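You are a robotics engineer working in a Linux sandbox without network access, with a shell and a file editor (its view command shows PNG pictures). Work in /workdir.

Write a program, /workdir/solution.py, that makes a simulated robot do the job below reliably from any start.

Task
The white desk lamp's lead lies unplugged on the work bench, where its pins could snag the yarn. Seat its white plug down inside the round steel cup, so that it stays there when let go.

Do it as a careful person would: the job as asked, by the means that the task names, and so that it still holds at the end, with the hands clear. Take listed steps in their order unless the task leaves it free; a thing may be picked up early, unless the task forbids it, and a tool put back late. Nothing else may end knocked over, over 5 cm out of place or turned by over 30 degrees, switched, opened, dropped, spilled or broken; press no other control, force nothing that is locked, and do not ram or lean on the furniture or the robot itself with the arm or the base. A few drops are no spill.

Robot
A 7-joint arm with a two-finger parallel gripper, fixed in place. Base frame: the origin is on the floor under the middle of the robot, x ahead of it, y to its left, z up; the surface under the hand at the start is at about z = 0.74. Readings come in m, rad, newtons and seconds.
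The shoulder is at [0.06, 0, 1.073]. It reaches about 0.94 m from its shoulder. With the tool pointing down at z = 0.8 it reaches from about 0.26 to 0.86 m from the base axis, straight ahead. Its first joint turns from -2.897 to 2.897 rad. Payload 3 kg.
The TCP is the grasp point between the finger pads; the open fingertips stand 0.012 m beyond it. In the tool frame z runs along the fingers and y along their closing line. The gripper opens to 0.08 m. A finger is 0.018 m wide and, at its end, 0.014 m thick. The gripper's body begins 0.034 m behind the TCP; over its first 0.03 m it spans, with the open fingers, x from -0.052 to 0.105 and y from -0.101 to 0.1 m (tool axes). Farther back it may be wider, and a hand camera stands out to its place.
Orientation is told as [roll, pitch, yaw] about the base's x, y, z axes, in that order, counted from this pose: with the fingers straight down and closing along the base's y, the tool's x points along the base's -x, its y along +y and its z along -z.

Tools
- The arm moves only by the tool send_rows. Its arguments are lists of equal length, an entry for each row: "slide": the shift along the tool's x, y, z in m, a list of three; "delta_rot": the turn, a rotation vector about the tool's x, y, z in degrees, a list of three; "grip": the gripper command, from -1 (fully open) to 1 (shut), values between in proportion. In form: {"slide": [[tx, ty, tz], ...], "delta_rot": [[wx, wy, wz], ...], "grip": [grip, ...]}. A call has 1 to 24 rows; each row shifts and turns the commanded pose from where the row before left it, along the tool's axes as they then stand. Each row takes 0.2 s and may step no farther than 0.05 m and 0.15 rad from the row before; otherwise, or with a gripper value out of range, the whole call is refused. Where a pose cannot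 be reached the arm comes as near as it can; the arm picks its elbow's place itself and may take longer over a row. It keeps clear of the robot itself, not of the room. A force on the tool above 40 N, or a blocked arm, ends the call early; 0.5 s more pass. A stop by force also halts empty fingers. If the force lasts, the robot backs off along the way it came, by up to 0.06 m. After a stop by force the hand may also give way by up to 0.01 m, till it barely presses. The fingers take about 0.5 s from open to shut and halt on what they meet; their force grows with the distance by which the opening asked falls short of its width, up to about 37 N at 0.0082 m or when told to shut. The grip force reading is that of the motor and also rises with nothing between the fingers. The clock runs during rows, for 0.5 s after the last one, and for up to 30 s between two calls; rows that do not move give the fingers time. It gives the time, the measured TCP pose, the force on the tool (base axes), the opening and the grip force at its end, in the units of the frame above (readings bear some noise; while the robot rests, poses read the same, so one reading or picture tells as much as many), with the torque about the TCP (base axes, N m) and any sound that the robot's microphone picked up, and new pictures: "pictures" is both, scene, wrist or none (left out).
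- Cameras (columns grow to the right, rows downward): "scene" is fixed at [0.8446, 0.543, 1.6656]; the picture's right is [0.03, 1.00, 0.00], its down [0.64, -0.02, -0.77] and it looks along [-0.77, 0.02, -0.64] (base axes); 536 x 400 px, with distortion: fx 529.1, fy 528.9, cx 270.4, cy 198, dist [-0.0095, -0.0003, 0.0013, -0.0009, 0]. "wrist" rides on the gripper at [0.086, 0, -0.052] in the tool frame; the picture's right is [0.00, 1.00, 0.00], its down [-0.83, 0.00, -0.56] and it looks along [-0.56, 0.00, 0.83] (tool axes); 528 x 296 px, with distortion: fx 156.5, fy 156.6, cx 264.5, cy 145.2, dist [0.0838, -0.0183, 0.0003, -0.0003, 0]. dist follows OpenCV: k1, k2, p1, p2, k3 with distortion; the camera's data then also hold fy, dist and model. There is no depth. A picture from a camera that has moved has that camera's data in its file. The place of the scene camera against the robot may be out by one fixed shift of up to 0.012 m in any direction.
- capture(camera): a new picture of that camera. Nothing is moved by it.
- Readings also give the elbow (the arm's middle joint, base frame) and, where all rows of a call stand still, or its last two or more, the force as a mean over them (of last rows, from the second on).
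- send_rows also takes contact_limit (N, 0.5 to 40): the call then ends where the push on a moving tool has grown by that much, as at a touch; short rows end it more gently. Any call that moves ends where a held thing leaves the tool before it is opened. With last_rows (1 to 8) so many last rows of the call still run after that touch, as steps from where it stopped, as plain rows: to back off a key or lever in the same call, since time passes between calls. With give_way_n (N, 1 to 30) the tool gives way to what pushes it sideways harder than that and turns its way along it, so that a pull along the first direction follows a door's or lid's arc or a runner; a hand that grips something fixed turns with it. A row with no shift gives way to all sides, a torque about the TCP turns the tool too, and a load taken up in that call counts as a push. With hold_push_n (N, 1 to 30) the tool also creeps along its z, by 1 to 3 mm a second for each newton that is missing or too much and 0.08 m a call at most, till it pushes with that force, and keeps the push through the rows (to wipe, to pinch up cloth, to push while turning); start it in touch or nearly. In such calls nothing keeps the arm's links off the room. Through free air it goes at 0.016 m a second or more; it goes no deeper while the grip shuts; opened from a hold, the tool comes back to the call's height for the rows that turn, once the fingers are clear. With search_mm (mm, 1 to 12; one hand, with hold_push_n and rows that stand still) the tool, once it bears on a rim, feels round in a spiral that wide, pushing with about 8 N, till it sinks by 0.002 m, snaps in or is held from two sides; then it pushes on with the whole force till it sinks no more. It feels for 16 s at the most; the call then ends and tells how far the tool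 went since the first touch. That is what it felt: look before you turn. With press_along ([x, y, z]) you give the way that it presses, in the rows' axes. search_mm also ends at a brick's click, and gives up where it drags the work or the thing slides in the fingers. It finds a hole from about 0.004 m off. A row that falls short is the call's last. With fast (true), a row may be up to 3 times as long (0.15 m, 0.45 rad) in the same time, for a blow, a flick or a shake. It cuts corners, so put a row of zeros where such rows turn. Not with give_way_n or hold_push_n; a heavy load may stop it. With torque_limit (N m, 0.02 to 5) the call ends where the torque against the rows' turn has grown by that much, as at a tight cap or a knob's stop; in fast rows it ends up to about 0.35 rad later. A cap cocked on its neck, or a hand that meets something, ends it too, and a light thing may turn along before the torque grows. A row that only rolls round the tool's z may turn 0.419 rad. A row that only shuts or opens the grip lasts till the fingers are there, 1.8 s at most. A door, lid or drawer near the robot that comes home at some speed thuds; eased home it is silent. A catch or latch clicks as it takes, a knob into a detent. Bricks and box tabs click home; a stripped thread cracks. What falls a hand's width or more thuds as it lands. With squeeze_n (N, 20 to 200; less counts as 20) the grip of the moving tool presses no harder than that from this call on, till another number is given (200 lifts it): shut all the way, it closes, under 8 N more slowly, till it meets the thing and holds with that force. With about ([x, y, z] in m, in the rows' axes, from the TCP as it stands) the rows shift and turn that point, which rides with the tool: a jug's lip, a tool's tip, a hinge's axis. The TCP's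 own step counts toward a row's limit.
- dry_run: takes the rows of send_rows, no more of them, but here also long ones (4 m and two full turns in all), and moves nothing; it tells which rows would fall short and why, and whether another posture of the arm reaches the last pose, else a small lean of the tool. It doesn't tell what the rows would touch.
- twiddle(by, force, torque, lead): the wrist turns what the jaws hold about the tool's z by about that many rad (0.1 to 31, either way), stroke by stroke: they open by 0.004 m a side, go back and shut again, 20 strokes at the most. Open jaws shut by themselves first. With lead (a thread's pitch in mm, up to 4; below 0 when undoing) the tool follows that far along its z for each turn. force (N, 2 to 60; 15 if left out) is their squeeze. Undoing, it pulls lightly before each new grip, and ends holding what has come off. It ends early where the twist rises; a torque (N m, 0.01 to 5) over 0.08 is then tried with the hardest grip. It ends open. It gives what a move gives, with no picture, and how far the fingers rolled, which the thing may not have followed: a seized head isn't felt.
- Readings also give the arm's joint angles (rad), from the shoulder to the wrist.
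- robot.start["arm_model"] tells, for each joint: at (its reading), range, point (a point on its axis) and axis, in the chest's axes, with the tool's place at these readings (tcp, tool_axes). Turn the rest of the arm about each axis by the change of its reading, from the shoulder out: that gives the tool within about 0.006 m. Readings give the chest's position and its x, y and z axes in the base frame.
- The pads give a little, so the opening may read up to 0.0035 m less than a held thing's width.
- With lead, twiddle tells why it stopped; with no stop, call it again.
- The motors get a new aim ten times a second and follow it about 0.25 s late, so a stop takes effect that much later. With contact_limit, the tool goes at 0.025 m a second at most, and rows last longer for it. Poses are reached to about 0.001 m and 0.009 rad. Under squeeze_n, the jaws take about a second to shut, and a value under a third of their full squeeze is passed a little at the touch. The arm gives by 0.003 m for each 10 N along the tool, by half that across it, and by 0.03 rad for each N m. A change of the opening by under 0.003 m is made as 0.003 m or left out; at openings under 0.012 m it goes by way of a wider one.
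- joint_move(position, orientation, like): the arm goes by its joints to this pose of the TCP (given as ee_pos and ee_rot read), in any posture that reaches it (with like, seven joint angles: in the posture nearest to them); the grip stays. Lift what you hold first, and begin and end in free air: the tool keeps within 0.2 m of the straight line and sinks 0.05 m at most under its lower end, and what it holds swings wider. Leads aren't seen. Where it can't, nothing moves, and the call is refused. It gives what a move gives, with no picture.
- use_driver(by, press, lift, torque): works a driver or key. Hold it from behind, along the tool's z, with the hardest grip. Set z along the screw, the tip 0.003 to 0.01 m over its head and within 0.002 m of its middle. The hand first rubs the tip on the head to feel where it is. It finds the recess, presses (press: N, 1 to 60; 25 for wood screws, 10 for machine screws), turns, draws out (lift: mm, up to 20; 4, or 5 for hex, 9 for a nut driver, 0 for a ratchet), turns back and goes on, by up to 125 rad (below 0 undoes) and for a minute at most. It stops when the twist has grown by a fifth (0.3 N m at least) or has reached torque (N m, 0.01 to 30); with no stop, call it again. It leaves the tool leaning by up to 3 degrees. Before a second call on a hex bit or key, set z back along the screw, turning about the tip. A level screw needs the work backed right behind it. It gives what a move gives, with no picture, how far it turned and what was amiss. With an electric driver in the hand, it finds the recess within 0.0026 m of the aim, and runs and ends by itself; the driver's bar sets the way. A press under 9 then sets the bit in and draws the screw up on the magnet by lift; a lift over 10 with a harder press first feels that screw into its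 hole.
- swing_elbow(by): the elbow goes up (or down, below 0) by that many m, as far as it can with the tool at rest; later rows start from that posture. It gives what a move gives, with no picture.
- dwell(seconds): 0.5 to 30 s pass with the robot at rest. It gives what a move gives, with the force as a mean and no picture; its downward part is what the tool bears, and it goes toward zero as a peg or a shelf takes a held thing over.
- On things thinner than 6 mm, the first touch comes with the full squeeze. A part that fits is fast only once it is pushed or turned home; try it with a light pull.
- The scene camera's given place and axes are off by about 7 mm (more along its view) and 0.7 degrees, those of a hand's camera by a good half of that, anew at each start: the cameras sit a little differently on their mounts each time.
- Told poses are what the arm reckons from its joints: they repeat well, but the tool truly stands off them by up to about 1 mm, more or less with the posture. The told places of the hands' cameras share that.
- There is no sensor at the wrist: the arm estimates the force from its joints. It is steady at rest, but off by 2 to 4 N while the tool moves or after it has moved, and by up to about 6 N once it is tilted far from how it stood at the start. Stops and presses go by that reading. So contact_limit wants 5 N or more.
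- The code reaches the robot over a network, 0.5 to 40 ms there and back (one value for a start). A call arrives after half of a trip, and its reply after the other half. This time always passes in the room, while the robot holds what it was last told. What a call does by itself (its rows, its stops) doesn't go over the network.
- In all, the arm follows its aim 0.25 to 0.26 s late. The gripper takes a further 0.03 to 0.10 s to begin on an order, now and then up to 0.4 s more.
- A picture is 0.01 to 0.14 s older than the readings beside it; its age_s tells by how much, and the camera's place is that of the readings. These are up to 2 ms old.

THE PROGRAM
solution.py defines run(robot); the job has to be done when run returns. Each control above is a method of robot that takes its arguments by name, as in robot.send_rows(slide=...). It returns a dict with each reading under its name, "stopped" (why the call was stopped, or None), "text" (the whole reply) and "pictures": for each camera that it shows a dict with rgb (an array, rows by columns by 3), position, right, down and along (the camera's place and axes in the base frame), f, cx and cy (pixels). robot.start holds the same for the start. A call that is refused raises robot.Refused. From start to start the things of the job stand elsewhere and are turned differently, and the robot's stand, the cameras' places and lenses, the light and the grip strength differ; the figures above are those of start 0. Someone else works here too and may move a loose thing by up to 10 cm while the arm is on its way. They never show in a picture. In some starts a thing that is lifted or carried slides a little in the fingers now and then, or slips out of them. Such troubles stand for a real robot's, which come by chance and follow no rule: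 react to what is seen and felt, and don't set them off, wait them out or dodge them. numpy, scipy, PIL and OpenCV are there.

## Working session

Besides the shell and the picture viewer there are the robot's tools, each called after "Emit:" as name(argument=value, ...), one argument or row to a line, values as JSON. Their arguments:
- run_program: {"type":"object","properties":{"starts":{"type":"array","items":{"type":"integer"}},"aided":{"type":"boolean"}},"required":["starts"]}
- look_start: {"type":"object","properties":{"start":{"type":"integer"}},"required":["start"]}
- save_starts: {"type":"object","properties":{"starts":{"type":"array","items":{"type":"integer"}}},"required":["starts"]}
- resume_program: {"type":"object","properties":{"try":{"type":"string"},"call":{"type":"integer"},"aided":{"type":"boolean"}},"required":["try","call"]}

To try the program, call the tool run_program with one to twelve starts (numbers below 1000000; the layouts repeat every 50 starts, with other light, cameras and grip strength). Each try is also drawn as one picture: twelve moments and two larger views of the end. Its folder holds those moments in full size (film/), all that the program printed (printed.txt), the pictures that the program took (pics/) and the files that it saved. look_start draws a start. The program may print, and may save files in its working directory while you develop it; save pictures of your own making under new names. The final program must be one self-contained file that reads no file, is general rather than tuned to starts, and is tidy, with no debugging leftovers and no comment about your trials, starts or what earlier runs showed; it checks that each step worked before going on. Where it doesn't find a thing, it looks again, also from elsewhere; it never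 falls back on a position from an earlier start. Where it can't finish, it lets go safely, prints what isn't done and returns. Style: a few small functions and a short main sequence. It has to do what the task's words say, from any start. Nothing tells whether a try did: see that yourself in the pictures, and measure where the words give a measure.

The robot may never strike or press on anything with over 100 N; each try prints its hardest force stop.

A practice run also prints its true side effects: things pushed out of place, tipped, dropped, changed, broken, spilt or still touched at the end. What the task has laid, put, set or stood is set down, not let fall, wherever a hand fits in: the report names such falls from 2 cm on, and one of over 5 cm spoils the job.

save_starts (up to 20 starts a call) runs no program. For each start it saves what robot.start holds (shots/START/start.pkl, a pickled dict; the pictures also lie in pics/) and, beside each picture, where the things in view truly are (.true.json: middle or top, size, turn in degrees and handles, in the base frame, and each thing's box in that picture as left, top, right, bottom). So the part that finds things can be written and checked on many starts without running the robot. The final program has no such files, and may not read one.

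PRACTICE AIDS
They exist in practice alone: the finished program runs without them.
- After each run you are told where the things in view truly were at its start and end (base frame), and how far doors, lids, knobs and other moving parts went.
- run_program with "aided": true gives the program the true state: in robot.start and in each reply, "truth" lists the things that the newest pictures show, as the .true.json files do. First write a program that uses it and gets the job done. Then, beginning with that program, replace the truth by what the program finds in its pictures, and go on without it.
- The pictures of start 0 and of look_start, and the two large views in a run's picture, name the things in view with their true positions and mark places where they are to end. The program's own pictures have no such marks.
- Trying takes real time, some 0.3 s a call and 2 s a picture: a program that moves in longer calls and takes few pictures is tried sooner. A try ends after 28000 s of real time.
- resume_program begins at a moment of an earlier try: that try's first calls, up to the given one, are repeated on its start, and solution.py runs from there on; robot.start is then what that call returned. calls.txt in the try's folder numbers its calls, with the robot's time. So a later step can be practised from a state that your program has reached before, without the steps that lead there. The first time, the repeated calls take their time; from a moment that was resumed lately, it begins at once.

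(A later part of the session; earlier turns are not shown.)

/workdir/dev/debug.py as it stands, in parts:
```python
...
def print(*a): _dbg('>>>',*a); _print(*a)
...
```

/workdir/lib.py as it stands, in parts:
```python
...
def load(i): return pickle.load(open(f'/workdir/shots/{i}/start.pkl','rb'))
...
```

Emit:
run_program(
  starts=[30,31,32,33,34,35,36,37,38,39],
  aided=false,
)

```text
start 30: the program ran to its end; ended at 55 s after 41 calls; force stops 0; side effects: none; picture: runs/041_start30/film.png
truly, at the start (base frame, m): desk lamp plug middle [0.632, 0.548, 0.761], turned -43.0 degrees; steel cup middle [0.338, 0.362, 0.798], turned -113.0 degrees
truly, at the end (base frame, m): desk lamp plug middle [0.344, 0.361, 0.788], turned 67.0 degrees; steel cup middle [0.338, 0.362, 0.798], turned -113.0 degrees; desk lamp cord middle [0.501, 0.47, 0.785]; woven sample middle [0.445, 0.725, 0.741], its own corners [[0.293, 0.726, 0.742], [0.45, 0.577, 0.741], [0.589, 0.721, 0.741], [0.432, 0.87, 0.741]], 100% lying open
truly, parts that move: yarn scale tare button slides from 0 (shut) to 2 (open) mm: -0 at the start, -0 to -0 on the way, -0 at the end; desk lamp switch slides from 0 (shut) to 2 (open) mm: -0 at the start, -0 to -0 on the way, -0 at the end; tool drawer slides from 0 (shut) to 300 (open) mm: 0 at the start, 0 to 0 on the way, 0 at the end
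The plug is in the cup.

start 31: the program ran to its end; ended at 53 s after 41 calls; force stops 0; side effects: none; picture: runs/041_start31/film.png
truly, at the start (base frame, m): desk lamp plug middle [0.16, 0.784, 0.761], turned 2.0 degrees; steel cup top [0.025, 0.615, 0.744], turned 81.0 degrees
truly, at the end (base frame, m): desk lamp plug middle [0.031, 0.618, 0.788], turned 97.0 degrees; steel cup top [0.025, 0.615, 0.744], turned 81.0 degrees; steel cup middle [0.025, 0.615, 0.798], turned 81.0 degrees; desk lamp cord middle [0.121, 0.779, 0.782]; woven sample middle [-0.098, 0.777, 0.741], its own corners [[-0.206, 0.671, 0.742], [0.011, 0.676, 0.741], [0.007, 0.876, 0.741], [-0.21, 0.871, 0.741]], 100% lying open; desk lamp middle [0.072, 0.944, 0.968], turned -86.0 degrees; desk lamp switch middle [0.147, 0.902, 0.762], slid to -0.0 (shut 0.0, open 0.002); yarn scale tare button middle [-0.035, 0.934, 0.759], slid to -0.0 (shut 0.0, open 0.002); pencil middle [-0.235, 0.75, 0.744], turned 88.0 degrees; tool drawer middle [-0.182, 0.586, 0.626], slid to 0.0 (shut 0.0, open 0.3); old warp slip middle [-0.325, 0.715, 0.74], its own corners [[-0.392, 0.683, 0.74], [-0.265, 0.672, 0.74], [-0.258, 0.747, 0.74], [-0.385, 0.758, 0.74]], 100% lying open; yarn scale middle [-0.09, 1.02, 0.749], turned 0.0 degrees
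truly, parts that move: yarn scale tare button slides from 0 (shut) to 2 (open) mm: -0 at the start, -0 to -0 on the way, -0 at the end; desk lamp switch slides from 0 (shut) to 2 (open) mm: -0 at the start, -0 to -0 on the way, -0 at the end; tool drawer slides from 0 (shut) to 300 (open) mm: 0 at the start, 0 to 0 on the way, 0 at the end
The plug is in the cup.

start 32: the program ran to its end; ended at 104 s after 76 calls; force stops 0; side effects: none; picture: runs/041_start32/film.png
truly, at the start (base frame, m): desk lamp plug middle [0.11, 0.784, 0.761], turned 2.0 degrees; steel cup middle [0.062, 0.658, 0.798], turned 71.0 degrees
truly, at the end (base frame, m): desk lamp plug middle [0.069, 0.66, 0.793], turned 123.0 degrees; steel cup middle [0.064, 0.656, 0.798], turned 70.0 degrees; desk lamp cord middle [0.098, 0.799, 0.781]; desk lamp middle [0.029, 0.948, 0.968], turned -89.0 degrees; desk lamp switch middle [0.102, 0.903, 0.762], slid to -0.0 (shut 0.0, open 0.002); woven sample middle [-0.148, 0.777, 0.741], its own corners [[-0.256, 0.671, 0.742], [-0.039, 0.676, 0.741], [-0.043, 0.876, 0.741], [-0.26, 0.871, 0.741]], 100% lying open; yarn scale tare button middle [-0.085, 0.934, 0.759], slid to -0.0 (shut 0.0, open 0.002); pencil middle [-0.285, 0.75, 0.744], turned 88.0 degrees; yarn scale middle [-0.14, 1.02, 0.749], turned 0.0 degrees
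truly, parts that move: yarn scale tare button slides from 0 (shut) to 2 (open) mm: -0 at the start, -0 to -0 on the way, -0 at the end; desk lamp switch slides from 0 (shut) to 2 (open) mm: -0 at the start, -0 to -0 on the way, -0 at the end
The plug is in the cup.

start 33: the program ran to its end; ended at 101 s after 76 calls; force stops 0; side effects: none; picture: runs/041_start33/film.png
truly, at the start (base frame, m): desk lamp plug middle [0.11, 0.834, 0.761], turned 2.0 degrees; steel cup top [0.057, 0.685, 0.744], turned 59.0 degrees
truly, at the end (base frame, m): desk lamp plug middle [0.062, 0.692, 0.791], turned 124.0 degrees; steel cup top [0.057, 0.686, 0.744], turned 59.0 degrees; steel cup middle [0.057, 0.686, 0.798], turned 59.0 degrees; desk lamp cord middle [0.095, 0.841, 0.781]; desk lamp middle [0.023, 0.996, 0.968], turned -87.0 degrees; desk lamp switch middle [0.098, 0.953, 0.762], slid to -0.0 (shut 0.0, open 0.002); woven sample middle [-0.148, 0.827, 0.741], its own corners [[-0.256, 0.721, 0.742], [-0.039, 0.726, 0.741], [-0.043, 0.926, 0.741], [-0.26, 0.921, 0.741]], 100% lying open; yarn scale tare button middle [-0.085, 0.984, 0.759], slid to -0.0 (shut 0.0, open 0.002); pencil middle [-0.285, 0.8, 0.744], turned 88.0 degrees
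truly, parts that move: yarn scale tare button slides from 0 (shut) to 2 (open) mm: -0 at the start, -0 to -0 on the way, -0 at the end; tool drawer slides from 0 (shut) to 300 (open) mm: 0 at the start, 0 to 0 on the way, 0 at the end; desk lamp switch slides from 0 (shut) to 2 (open) mm: -0 at the start, -0 to -0 on the way, -0 at the end
The plug is in the cup.

start 34: the program ran to its end; ended at 108 s after 79 calls; force stops 0; side effects: none; picture: runs/041_start34/film.png
truly, at the start (base frame, m): desk lamp plug middle [0.16, 0.734, 0.761], turned 2.0 degrees
truly, at the end (base frame, m): desk lamp plug middle [0.1, 0.633, 0.793], turned 118.0 degrees; steel cup middle [0.095, 0.629, 0.798], turned -70.0 degrees; desk lamp cord middle [0.139, 0.76, 0.78]; desk lamp middle [0.079, 0.9, 0.968], turned -91.0 degrees; desk lamp switch middle [0.15, 0.853, 0.762], slid to -0.0 (shut 0.0, open 0.002); woven sample middle [-0.098, 0.727, 0.741], its own corners [[-0.206, 0.621, 0.742], [0.011, 0.626, 0.741], [0.007, 0.826, 0.741], [-0.21, 0.821, 0.741]], 100% lying open; yarn scale tare button middle [-0.035, 0.884, 0.759], slid to -0.0 (shut 0.0, open 0.002); pencil middle [-0.235, 0.7, 0.744], turned 88.0 degrees; yarn scale middle [-0.09, 0.97, 0.749], turned 0.0 degrees
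truly, parts that move: yarn scale tare button slides from 0 (shut) to 2 (open) mm: -0 at the start, -0 to -0 on the way, -0 at the end; desk lamp switch slides from 0 (shut) to 2 (open) mm: -0 at the start, -0 to -0 on the way, -0 at the end; tool drawer slides from 0 (shut) to 300 (open) mm: 0 at the start, 0 to 0 on the way, 0 at the end
The plug is in the cup.

start 35: the program ran to its end; ended at 57 s after 41 calls; force stops 0; side effects: none; picture: runs/041_start35/film.png
truly, at the start (base frame, m): desk lamp plug middle [0.11, 0.834, 0.761], turned 2.0 degrees; steel cup middle [0.075, 0.52, 0.798], turned -28.0 degrees
truly, at the end (base frame, m): desk lamp plug middle [0.079, 0.525, 0.784], turned 117.0 degrees; steel cup middle [0.075, 0.52, 0.798], turned -28.0 degrees; desk lamp cord middle [0.103, 0.713, 0.785]; woven sample middle [-0.148, 0.827, 0.741], its own corners [[-0.256, 0.721, 0.742], [-0.039, 0.726, 0.741], [-0.043, 0.926, 0.741], [-0.26, 0.921, 0.741]], 100% lying open; desk lamp switch middle [0.08, 0.936, 0.762], slid to -0.0 (shut 0.0, open 0.002); desk lamp middle [0.034, 1.009, 0.968], turned -115.0 degrees
truly, parts that move: yarn scale tare button slides from 0 (shut) to 2 (open) mm: -0 at the start, -0 to -0 on the way, -0 at the end; desk lamp switch slides from 0 (shut) to 2 (open) mm: -0 at the start, -0 to -0 on the way, -0 at the end; tool drawer slides from 0 (shut) to 300 (open) mm: 0 at the start, 0 to 0 on the way, 0 at the end
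The plug is in the cup.

start 36: the program ran to its end; ended at 54 s after 42 calls; force stops 0; side effects: none; picture: runs/041_start36/film.png
truly, at the start (base frame, m): desk lamp plug middle [0.06, 0.834, 0.761], turned 2.0 degrees; steel cup top [0.044, 0.543, 0.744], turned -83.0 degrees; steel cup middle [0.044, 0.543, 0.798], turned -83.0 degrees
truly, at the end (base frame, m): desk lamp plug middle [0.049, 0.548, 0.788], turned 113.0 degrees; steel cup middle [0.044, 0.543, 0.798], turned -83.0 degrees; desk lamp cord middle [0.071, 0.737, 0.783]; woven sample middle [-0.198, 0.827, 0.741], its own corners [[-0.306, 0.721, 0.742], [-0.089, 0.726, 0.741], [-0.093, 0.926, 0.741], [-0.31, 0.921, 0.741]], 100% lying open; desk lamp switch middle [0.041, 0.946, 0.762], slid to -0.0 (shut 0.0, open 0.002); desk lamp middle [-0.013, 1.013, 0.968], turned -108.0 degrees
truly, parts that move: yarn scale tare button slides from 0 (shut) to 2 (open) mm: -0 at the start, -0 to -0 on the way, -0 at the end; desk lamp switch slides from 0 (shut) to 2 (open) mm: -0 at the start, -0 to -0 on the way, -0 at the end
The plug is in the cup.

start 37: the program ran to its end; ended at 104 s after 78 calls; force stops 0; side effects: none; picture: runs/041_start37/film.png
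truly, at the start (base frame, m): desk lamp plug middle [0.11, 0.834, 0.761], turned 2.0 degrees; steel cup top [0.132, 0.681, 0.744], turned 0.0 degrees
truly, at the end (base frame, m): desk lamp plug middle [0.138, 0.688, 0.791], turned 130.0 degrees; steel cup top [0.133, 0.683, 0.744], turned 0.0 degrees; steel cup middle [0.133, 0.683, 0.798], turned 0.0 degrees; desk lamp cord middle [0.13, 0.834, 0.782]; desk lamp middle [0.033, 1.004, 0.968], turned -90.0 degrees; desk lamp switch middle [0.105, 0.957, 0.762], slid to -0.0 (shut 0.0, open 0.002); woven sample middle [-0.148, 0.827, 0.741], its own corners [[-0.256, 0.721, 0.742], [-0.039, 0.726, 0.741], [-0.043, 0.926, 0.741], [-0.26, 0.921, 0.741]], 100% lying open; yarn scale tare button middle [-0.085, 0.984, 0.759], slid to -0.0 (shut 0.0, open 0.002)
truly, parts that move: yarn scale tare button slides from 0 (shut) to 2 (open) mm: -0 at the start, -0 to -0 on the way, -0 at the end; desk lamp switch slides from 0 (shut) to 2 (open) mm: -0 at the start, -0 to -0 on the way, -0 at the end; tool drawer slides from 0 (shut) to 300 (open) mm: 0 at the start, 0 to 0 on the way, 0 at the end
The plug is in the cup.

start 38: the program ran to its end; ended at 58 s after 43 calls; force stops 0; side effects: none; picture: runs/041_start38/film.png
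truly, at the start (base frame, m): desk lamp plug middle [0.11, 0.784, 0.761], turned 2.0 degrees; steel cup top [0.121, 0.447, 0.744], turned 83.0 degrees; steel cup middle [0.121, 0.447, 0.798], turned 83.0 degrees
truly, at the end (base frame, m): desk lamp plug middle [0.126, 0.452, 0.789], turned 118.0 degrees; steel cup middle [0.121, 0.447, 0.798], turned 82.0 degrees; desk lamp cord middle [0.125, 0.641, 0.784]
truly, parts that move: yarn scale tare button slides from 0 (shut) to 2 (open) mm: -0 at the start, -0 to -0 on the way, -0 at the end; desk lamp switch slides from 0 (shut) to 2 (open) mm: -0 at the start, -0 to -0 on the way, -0 at the end; tool drawer slides from 0 (shut) to 300 (open) mm: 0 at the start, 0 to 0 on the way, 0 at the end
The plug is in the cup.

start 39: the program ran to its end; ended at 56 s after 42 calls; force stops 0; side effects: none; picture: runs/041_start39/film.png
truly, at the start (base frame, m): desk lamp plug middle [0.668, 0.512, 0.761], turned -43.0 degrees; steel cup top [0.365, 0.513, 0.744], turned -144.0 degrees
truly, at the end (base frame, m): desk lamp plug middle [0.371, 0.51, 0.787], turned 48.0 degrees; steel cup middle [0.365, 0.513, 0.798], turned -145.0 degrees; desk lamp cord middle [0.556, 0.543, 0.783]; woven sample middle [0.48, 0.69, 0.741], its own corners [[0.329, 0.691, 0.742], [0.486, 0.542, 0.741], [0.625, 0.685, 0.741], [0.467, 0.835, 0.741]], 100% lying open; pencil middle [0.364, 0.767, 0.744], turned 43.0 degrees; old warp slip middle [0.276, 0.806, 0.74], its own corners [[0.206, 0.83, 0.74], [0.287, 0.733, 0.74], [0.346, 0.782, 0.74], [0.264, 0.879, 0.74]], 100% lying open; desk lamp switch middle [0.702, 0.616, 0.762], slid to -0.0 (shut 0.0, open 0.002); desk lamp middle [0.721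, 0.7, 0.968], turned -160.0 degrees; yarn scale tare button middle [0.636, 0.756, 0.759], slid to -0.0 (shut 0.0, open 0.002)
truly, parts that move: yarn scale tare button slides from 0 (shut) to 2 (open) mm: -0 at the start, -0 to -0 on the way, -0 at the end; desk lamp switch slides from 0 (shut) to 2 (open) mm: -0 at the start, -0 to -0 on the way, -0 at the end
The plug is in the cup.
```

View /workdir/runs/041_start34/film.png

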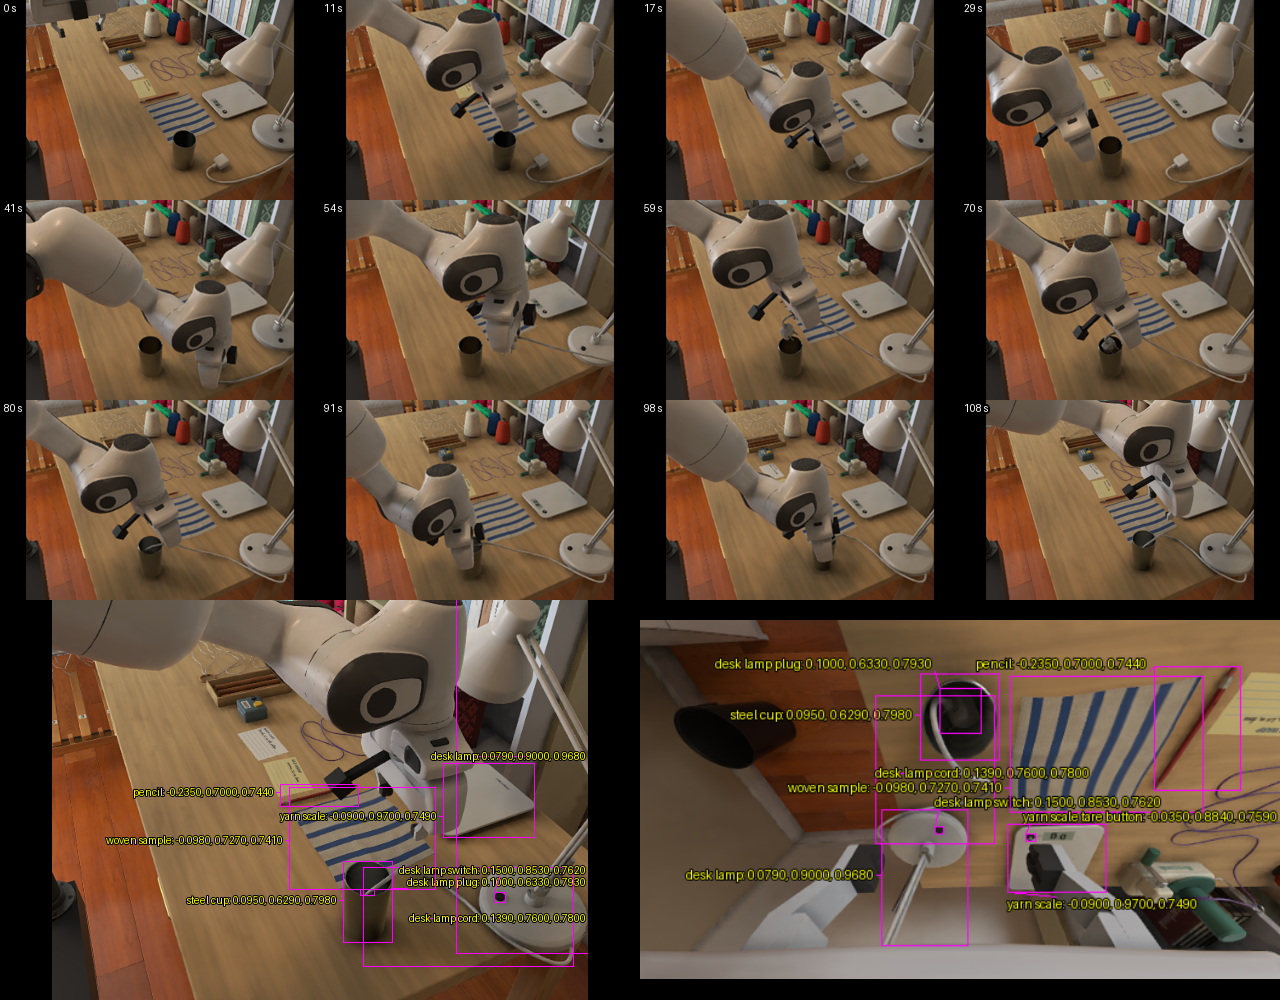

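```bash
cd /workdir && python - <<'E'
import cv2,glob,numpy as np
ims=[]
for d in sorted(glob.glob('runs/041_start*')):
    im=cv2.imread(d+'/film.png')[600:]
    im=cv2.resize(im,None,fx=.7,fy=.7,interpolation=cv2.INTER_AREA); cv2.putText(im,d[9:],(3,16),0,.5,(0,255,0),2); ims.append(im)
cv2.imwrite('tmp/v.png',np.vstack([np.hstack(ims[i:i+2]) for i in range(0,10,2)]))
E
ls dev; grep -il "out of place\|side effect" -r runs/*/*.txt | head; ls /workdir
```

```text
debug.py
exp10.py
exp11.py
exp2.py
exp3.py
exp4.py
exp5.py
exp6.py
exp7.py
exp8.py
exp9.py
exp_range.py
main.py
main_v1.py
main_v2.py
main_v3.py
main_v4.py
main_v5.py
vis.py
body.py
dev
lib.py
mont.py
motion.py
pics
runs
shots
solution.py
start0
tmp
```

View /workdir/tmp/v.png

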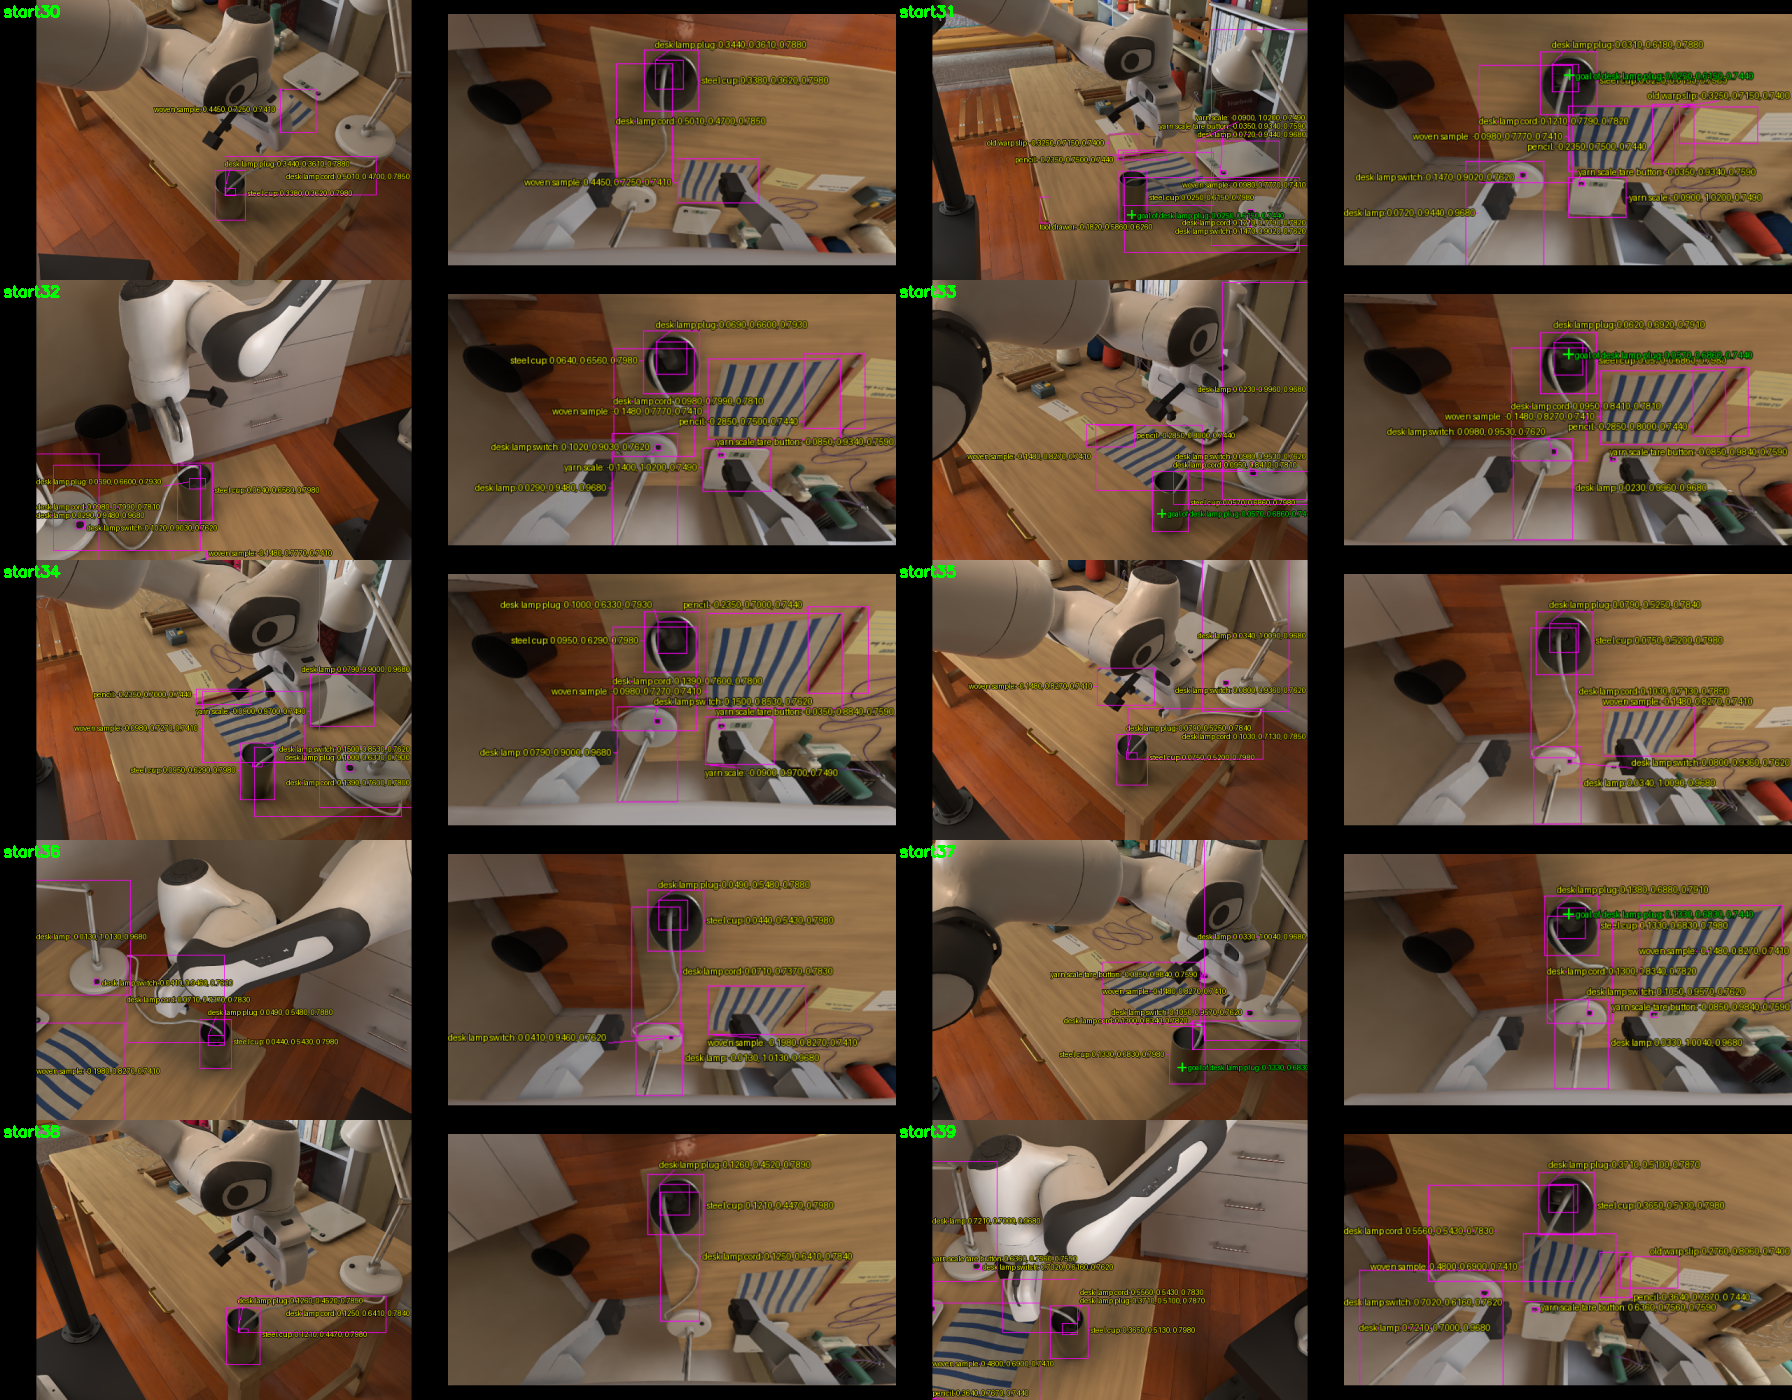

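```bash
cd /workdir && cat dev/debug.py; cat dev/exp_range.py | head -60; python - <<'E'
import json,glob
for f in sorted(glob.glob('shots/*/pics/*.true.json'))[:400]:
    T=json.load(open(f))['things']
    names={t['name']:t for t in T}
    if 'desk lamp' in names and 'desk lamp cord' in names:
        print(f); 
        for k in names:
            if 'lamp' in k or 'cup' in k: print('  ',{a:b for a,b in names[k].items() if a!='box'})
        break
E
```

```text
# ---- development logging
import pickle as _pk, sys as _sys
_LOG=[]; _T={}; _OUT=[]; _print=print
def _dbg(*a): _OUT.append(' '.join(str(x) for x in a))
def print(*a): _dbg('>>>',*a); _print(*a)
def _things(r):
    if 'truth' not in r: return {}
    t=r['truth']; t=t['things'] if isinstance(t,dict) else t
    return {x['name']+('' if 'centre' in x else ' floor'):x for x in t}
def _note(tag,r,mount):
    T=_things(r); _T.clear()
    if 'desk lamp plug' in T: _T['plug']=np.array(T['desk lamp plug']['centre'])
    if 'steel cup' in T: _T['cup']=np.array(T['steel cup']['centre'])
    elif 'steel cup floor' in T: _T['cup']=np.array(T['steel cup floor']['top'])
    _LOG.append(dict(tag=tag,pictures=r['pictures'],ee_pos=r['ee_pos'],ee_rot=r['ee_rot'],grip_width=r['grip_width'],truth=T,mount=mount))
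    p=T.get('desk lamp plug',{});c=T.get('steel cup',{})
    _dbg('#%d %s t=%s tcp'%(len(_LOG)-1,tag,r['time_s']),r['ee_pos'],'plug',p.get('centre'),p.get('tilt'),'cup',_T.get('cup'),c.get('tilt'))
_look=Arm.look
def _l(self,camera='wrist'):
    v=_look(self,camera); _note(_sys._getframe(1).f_code.co_name,self.reply,self.mount); return v
Arm.look=_l
def _wrap(name,key,get=lambda r:r):
    f=globals()[name]
    def g(*a,**k):
        r=f(*a,**k)
        if r is None: _dbg('    ',name,None)
        elif key in _T: _dbg('    ',name,'err mm',np.round((get(r)-_T[key])*1000,1)[:2 if key=='cup' else 3])
        else: _dbg('    ',name,np.round(get(r),4))
        return r
    globals()[name]=g
_wrap('find_cup','cup'); _wrap('find_plug','plug',lambda r:r.middle); _wrap('find_hanging_plug','plug')
_loc=lead_out_of_cup
def lead_out_of_cup(v,c):
    r=_loc(v,c); _dbg('     way out',None if r is None else round(float(np.degrees(bearing(r))))); return r
_run=run
def run(robot):
    _note('start',robot.start,np.zeros(3))
    try: _run(robot)
    finally:
        _pk.dump(_LOG,open('log.pkl','wb')); open('dbg.txt','w').write('\n'.join(_OUT)+'\n')
_rows=Arm.rows
def _r(self,*a,**k):
    _rows(self,*a,**k); r=self.reply
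    if r['stopped'] or np.linalg.norm(r['wrist_force'])>12 or r.get('sound'):
        _dbg('    !',_sys._getframe(1).f_code.co_name,_sys._getframe(2).f_code.co_name,'t',r['time_s'],r['ee_pos'],'F',r['wrist_force'],'w',r['grip_width'],str(r['stopped'])[:70],r.get('sound',''))
Arm.rows=_r

def run(robot):
    import pickle
    arm=Arm(robot); arm.grip=1.0
    L=pickle.load(open('/workdir/runs/RUN/log.pkl','rb')) if False else None
    arm.mount=np.array(MOUNT); cup=np.array(CUP)
    try:
      for f,y in OFFS:
        axes=arm.pose()[1]; F=unit(axes[:,0]*FLAT); Y=axes[:,1]
        cup,plug=aim_plug(arm,cup,(f*F+y*Y)/1000)
        start=arm.pose()[0]; arm.look(); c0=_T['cup'].copy(); row=[]
        for depth in (0.014,0.026,0.034,0.042,0.052):
            arm.move(start-depth*UP,step=0.004); arm.look()
            T=_LOG[-1]['truth']; d=(_T['plug']-c0)*1000; dc=(_T['cup']-c0)*1000
            row.append('(%.0f %.0f|%s)'%(d@F,d@Y,T['steel cup'].get('tilt') if 'steel cup' in T else '?'))
            if 'steel cup' in T and T['steel cup']['tilt']>4: row.append('cup %.0f %.0f'%(dc@F,dc@Y)); break
        print(f,y,' '.join(row))
        arm.rise(start[2]+0.012)
    finally:
        open('dbg.txt','w').write('\n'.join(_OUT)+'\n')
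```

```bash
cd /workdir && python - <<'E'
import pickle,glob,numpy as np
n=0
for d in sorted(glob.glob('runs/0[34]*_start*')):
    try: L=pickle.load(open(d+'/log.pkl','rb'))
    except Exception: continue
    rows=[]
    for i,e in enumerate(L):
        T=e['truth']
        if 'desk lamp' in T or 'desk lamp cord' in T:
            rows.append((i,e['tag'],{k:{a:b for a,b in T[k].items() if a not in('box','name')} for k in T if k in('desk lamp','desk lamp cord','desk lamp switch')}))
    if rows and rows[0][1] in('start','get_ready','survey','look_at_plug','look_at_cup','shift_cup'):
        print(d, L[0]['truth'].get('desk lamp plug',{}).get('centre'))
        for r in rows[:2]+rows[-1:]: print('   ',r)
        n+=1
        if n>2: break
E
```

```text
runs/030_start0 [0.11, 0.739, 0.761]
    (4, 'look_at_cup', {'desk lamp cord': {'centre': [0.155, 0.89, 0.747], 'corners': [[0.113, 1.102, 0.744], [0.07, 1.091, 0.747], [0.113, 0.681, 0.769], [0.148, 0.692, 0.754]], 'top_z': 0.771}, 'desk lamp': {'centre': [0.07, 0.901, 0.968], 'size': [0.17, 0.374, 0.456], 'yaw': 0.0, 'tilt': 0, 'foot_top_z': [0.74, 1.196]}, 'desk lamp switch': {'centre': [0.117, 0.973, 0.762], 'handles': [[0.117, 0.973, 0.765]], 'moves': 'slides', 'axis': [0.0, 0.0, -1.0], 'now': -0.0, 'shut_open': [0.0, 0.002]}})
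    (5, 'shift_cup', {'desk lamp cord': {'centre': [0.155, 0.89, 0.747], 'corners': [[0.113, 1.102, 0.744], [0.07, 1.091, 0.747], [0.113, 0.681, 0.769], [0.148, 0.692, 0.754]], 'top_z': 0.771}, 'desk lamp': {'centre': [0.07, 0.901, 0.968], 'size': [0.17, 0.374, 0.456], 'yaw': 0.0, 'tilt': 0, 'foot_top_z': [0.74, 1.196]}, 'desk lamp switch': {'centre': [0.117, 0.973, 0.762], 'handles': [[0.117, 0.973, 0.765]], 'moves': 'slides', 'axis': [0.0, 0.0, -1.0], 'now': -0.0, 'shut_open': [0.0, 0.002]}})
    (23, 'look_into_cup', {'desk lamp cord': {'centre': [0.17, 0.7, 0.775], 'corners': [[0.213, 0.888, 0.747], [0.13, 0.623, 0.857], [0.203, 0.588, 0.81], [0.223, 0.878, 0.745]], 'top_z': 0.862}, 'desk lamp': {'centre': [0.023, 0.898, 0.968], 'size': [0.17, 0.374, 0.456], 'yaw': -93.0, 'tilt': 0, 'foot_top_z': [0.74, 1.196]}, 'desk lamp switch': {'centre': [0.093, 0.848, 0.762], 'handles': [[0.093, 0.848, 0.765]], 'moves': 'slides', 'axis': [0.0, 0.0, -1.0], 'now': -0.0, 'shut_open': [0.0, 0.002]}})
runs/030_start105 [0.11, 0.784, 0.761]
    (4, 'look_at_cup', {'desk lamp cord': {'centre': [0.155, 0.94, 0.745], 'corners': [[0.113, 1.152, 0.744], [0.07, 1.141, 0.747], [0.115, 0.726, 0.757], [0.15, 0.74, 0.744]], 'top_z': 0.764}, 'desk lamp': {'centre': [0.07, 0.951, 0.968], 'size': [0.17, 0.374, 0.456], 'yaw': 0.0, 'tilt': 0, 'foot_top_z': [0.74, 1.196]}})
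    (5, 'shift_cup', {'desk lamp cord': {'centre': [0.155, 0.94, 0.745], 'corners': [[0.113, 1.152, 0.744], [0.07, 1.141, 0.747], [0.115, 0.726, 0.757], [0.15, 0.74, 0.744]], 'top_z': 0.764}, 'desk lamp': {'centre': [0.07, 0.951, 0.968], 'size': [0.17, 0.374, 0.456], 'yaw': 0.0, 'tilt': 0, 'foot_top_z': [0.74, 1.196]}, 'desk lamp switch': {'centre': [0.117, 1.023, 0.762], 'handles': [[0.117, 1.023, 0.765]], 'moves': 'slides', 'axis': [0.0, 0.0, -1.0], 'now': -0.0, 'shut_open': [0.0, 0.002]}})
    (23, 'look_into_cup', {'desk lamp cord': {'centre': [0.145, 0.728, 0.772], 'corners': [[0.205, 0.948, 0.747], [0.1, 0.6, 0.847], [0.127, 0.586, 0.8], [0.219, 0.933, 0.744]], 'top_z': 0.861}, 'desk lamp': {'centre': [0.015, 0.942, 0.968], 'size': [0.17, 0.374, 0.456], 'yaw': -88.0, 'tilt': 0, 'foot_top_z': [0.74, 1.196]}, 'desk lamp switch': {'centre': [0.088, 0.898, 0.762], 'handles': [[0.088, 0.898, 0.765]], 'moves': 'slides', 'axis': [0.0, 0.0, -1.0], 'now': -0.0, 'shut_open': [0.0, 0.002]}})
runs/030_start27 [0.06, 0.784, 0.761]
    (4, 'look_at_cup', {'desk lamp cord': {'centre': [0.105, 0.94, 0.745], 'corners': [[0.063, 1.152, 0.744], [0.02, 1.141, 0.747], [0.065, 0.726, 0.757], [0.1, 0.74, 0.744]], 'top_z': 0.764}, 'desk lamp': {'centre': [0.02, 0.951, 0.968], 'size': [0.17, 0.374, 0.456], 'yaw': 0.0, 'tilt': 0, 'foot_top_z': [0.74, 1.196]}})
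    (5, 'shift_cup', {'desk lamp cord': {'centre': [0.105, 0.94, 0.745], 'corners': [[0.063, 1.152, 0.744], [0.02, 1.141, 0.747], [0.065, 0.726, 0.757], [0.1, 0.74, 0.744]], 'top_z': 0.764}, 'desk lamp': {'centre': [0.02, 0.951, 0.968], 'size': [0.17, 0.374, 0.456], 'yaw': 0.0, 'tilt': 0, 'foot_top_z': [0.74, 1.196]}, 'desk lamp switch': {'centre': [0.067, 1.023, 0.762], 'handles': [[0.067, 1.023, 0.765]], 'moves': 'slides', 'axis': [0.0, 0.0, -1.0], 'now': -0.0, 'shut_open': [0.0, 0.002]}})
    (22, 'look_into_cup', {'desk lamp cord': {'centre': [0.102, 0.758, 0.782], 'corners': [[0.16, 0.942, 0.747], [0.059, 0.604, 0.826], [0.095, 0.62, 0.855], [0.17, 0.932, 0.745]], 'top_z': 0.858}, 'desk lamp switch': {'centre': [0.04, 0.9, 0.762], 'handles': [[0.04, 0.9, 0.765]], 'moves': 'slides', 'axis': [0.0, 0.0, -1.0], 'now': -0.0, 'shut_open': [0.0, 0.002]}, 'desk lamp': {'centre': [-0.03, 0.95, 0.968], 'size': [0.17, 0.374, 0.456], 'yaw': -92.0, 'tilt': 0, 'foot_top_z': [0.74, 1.196]}})
```

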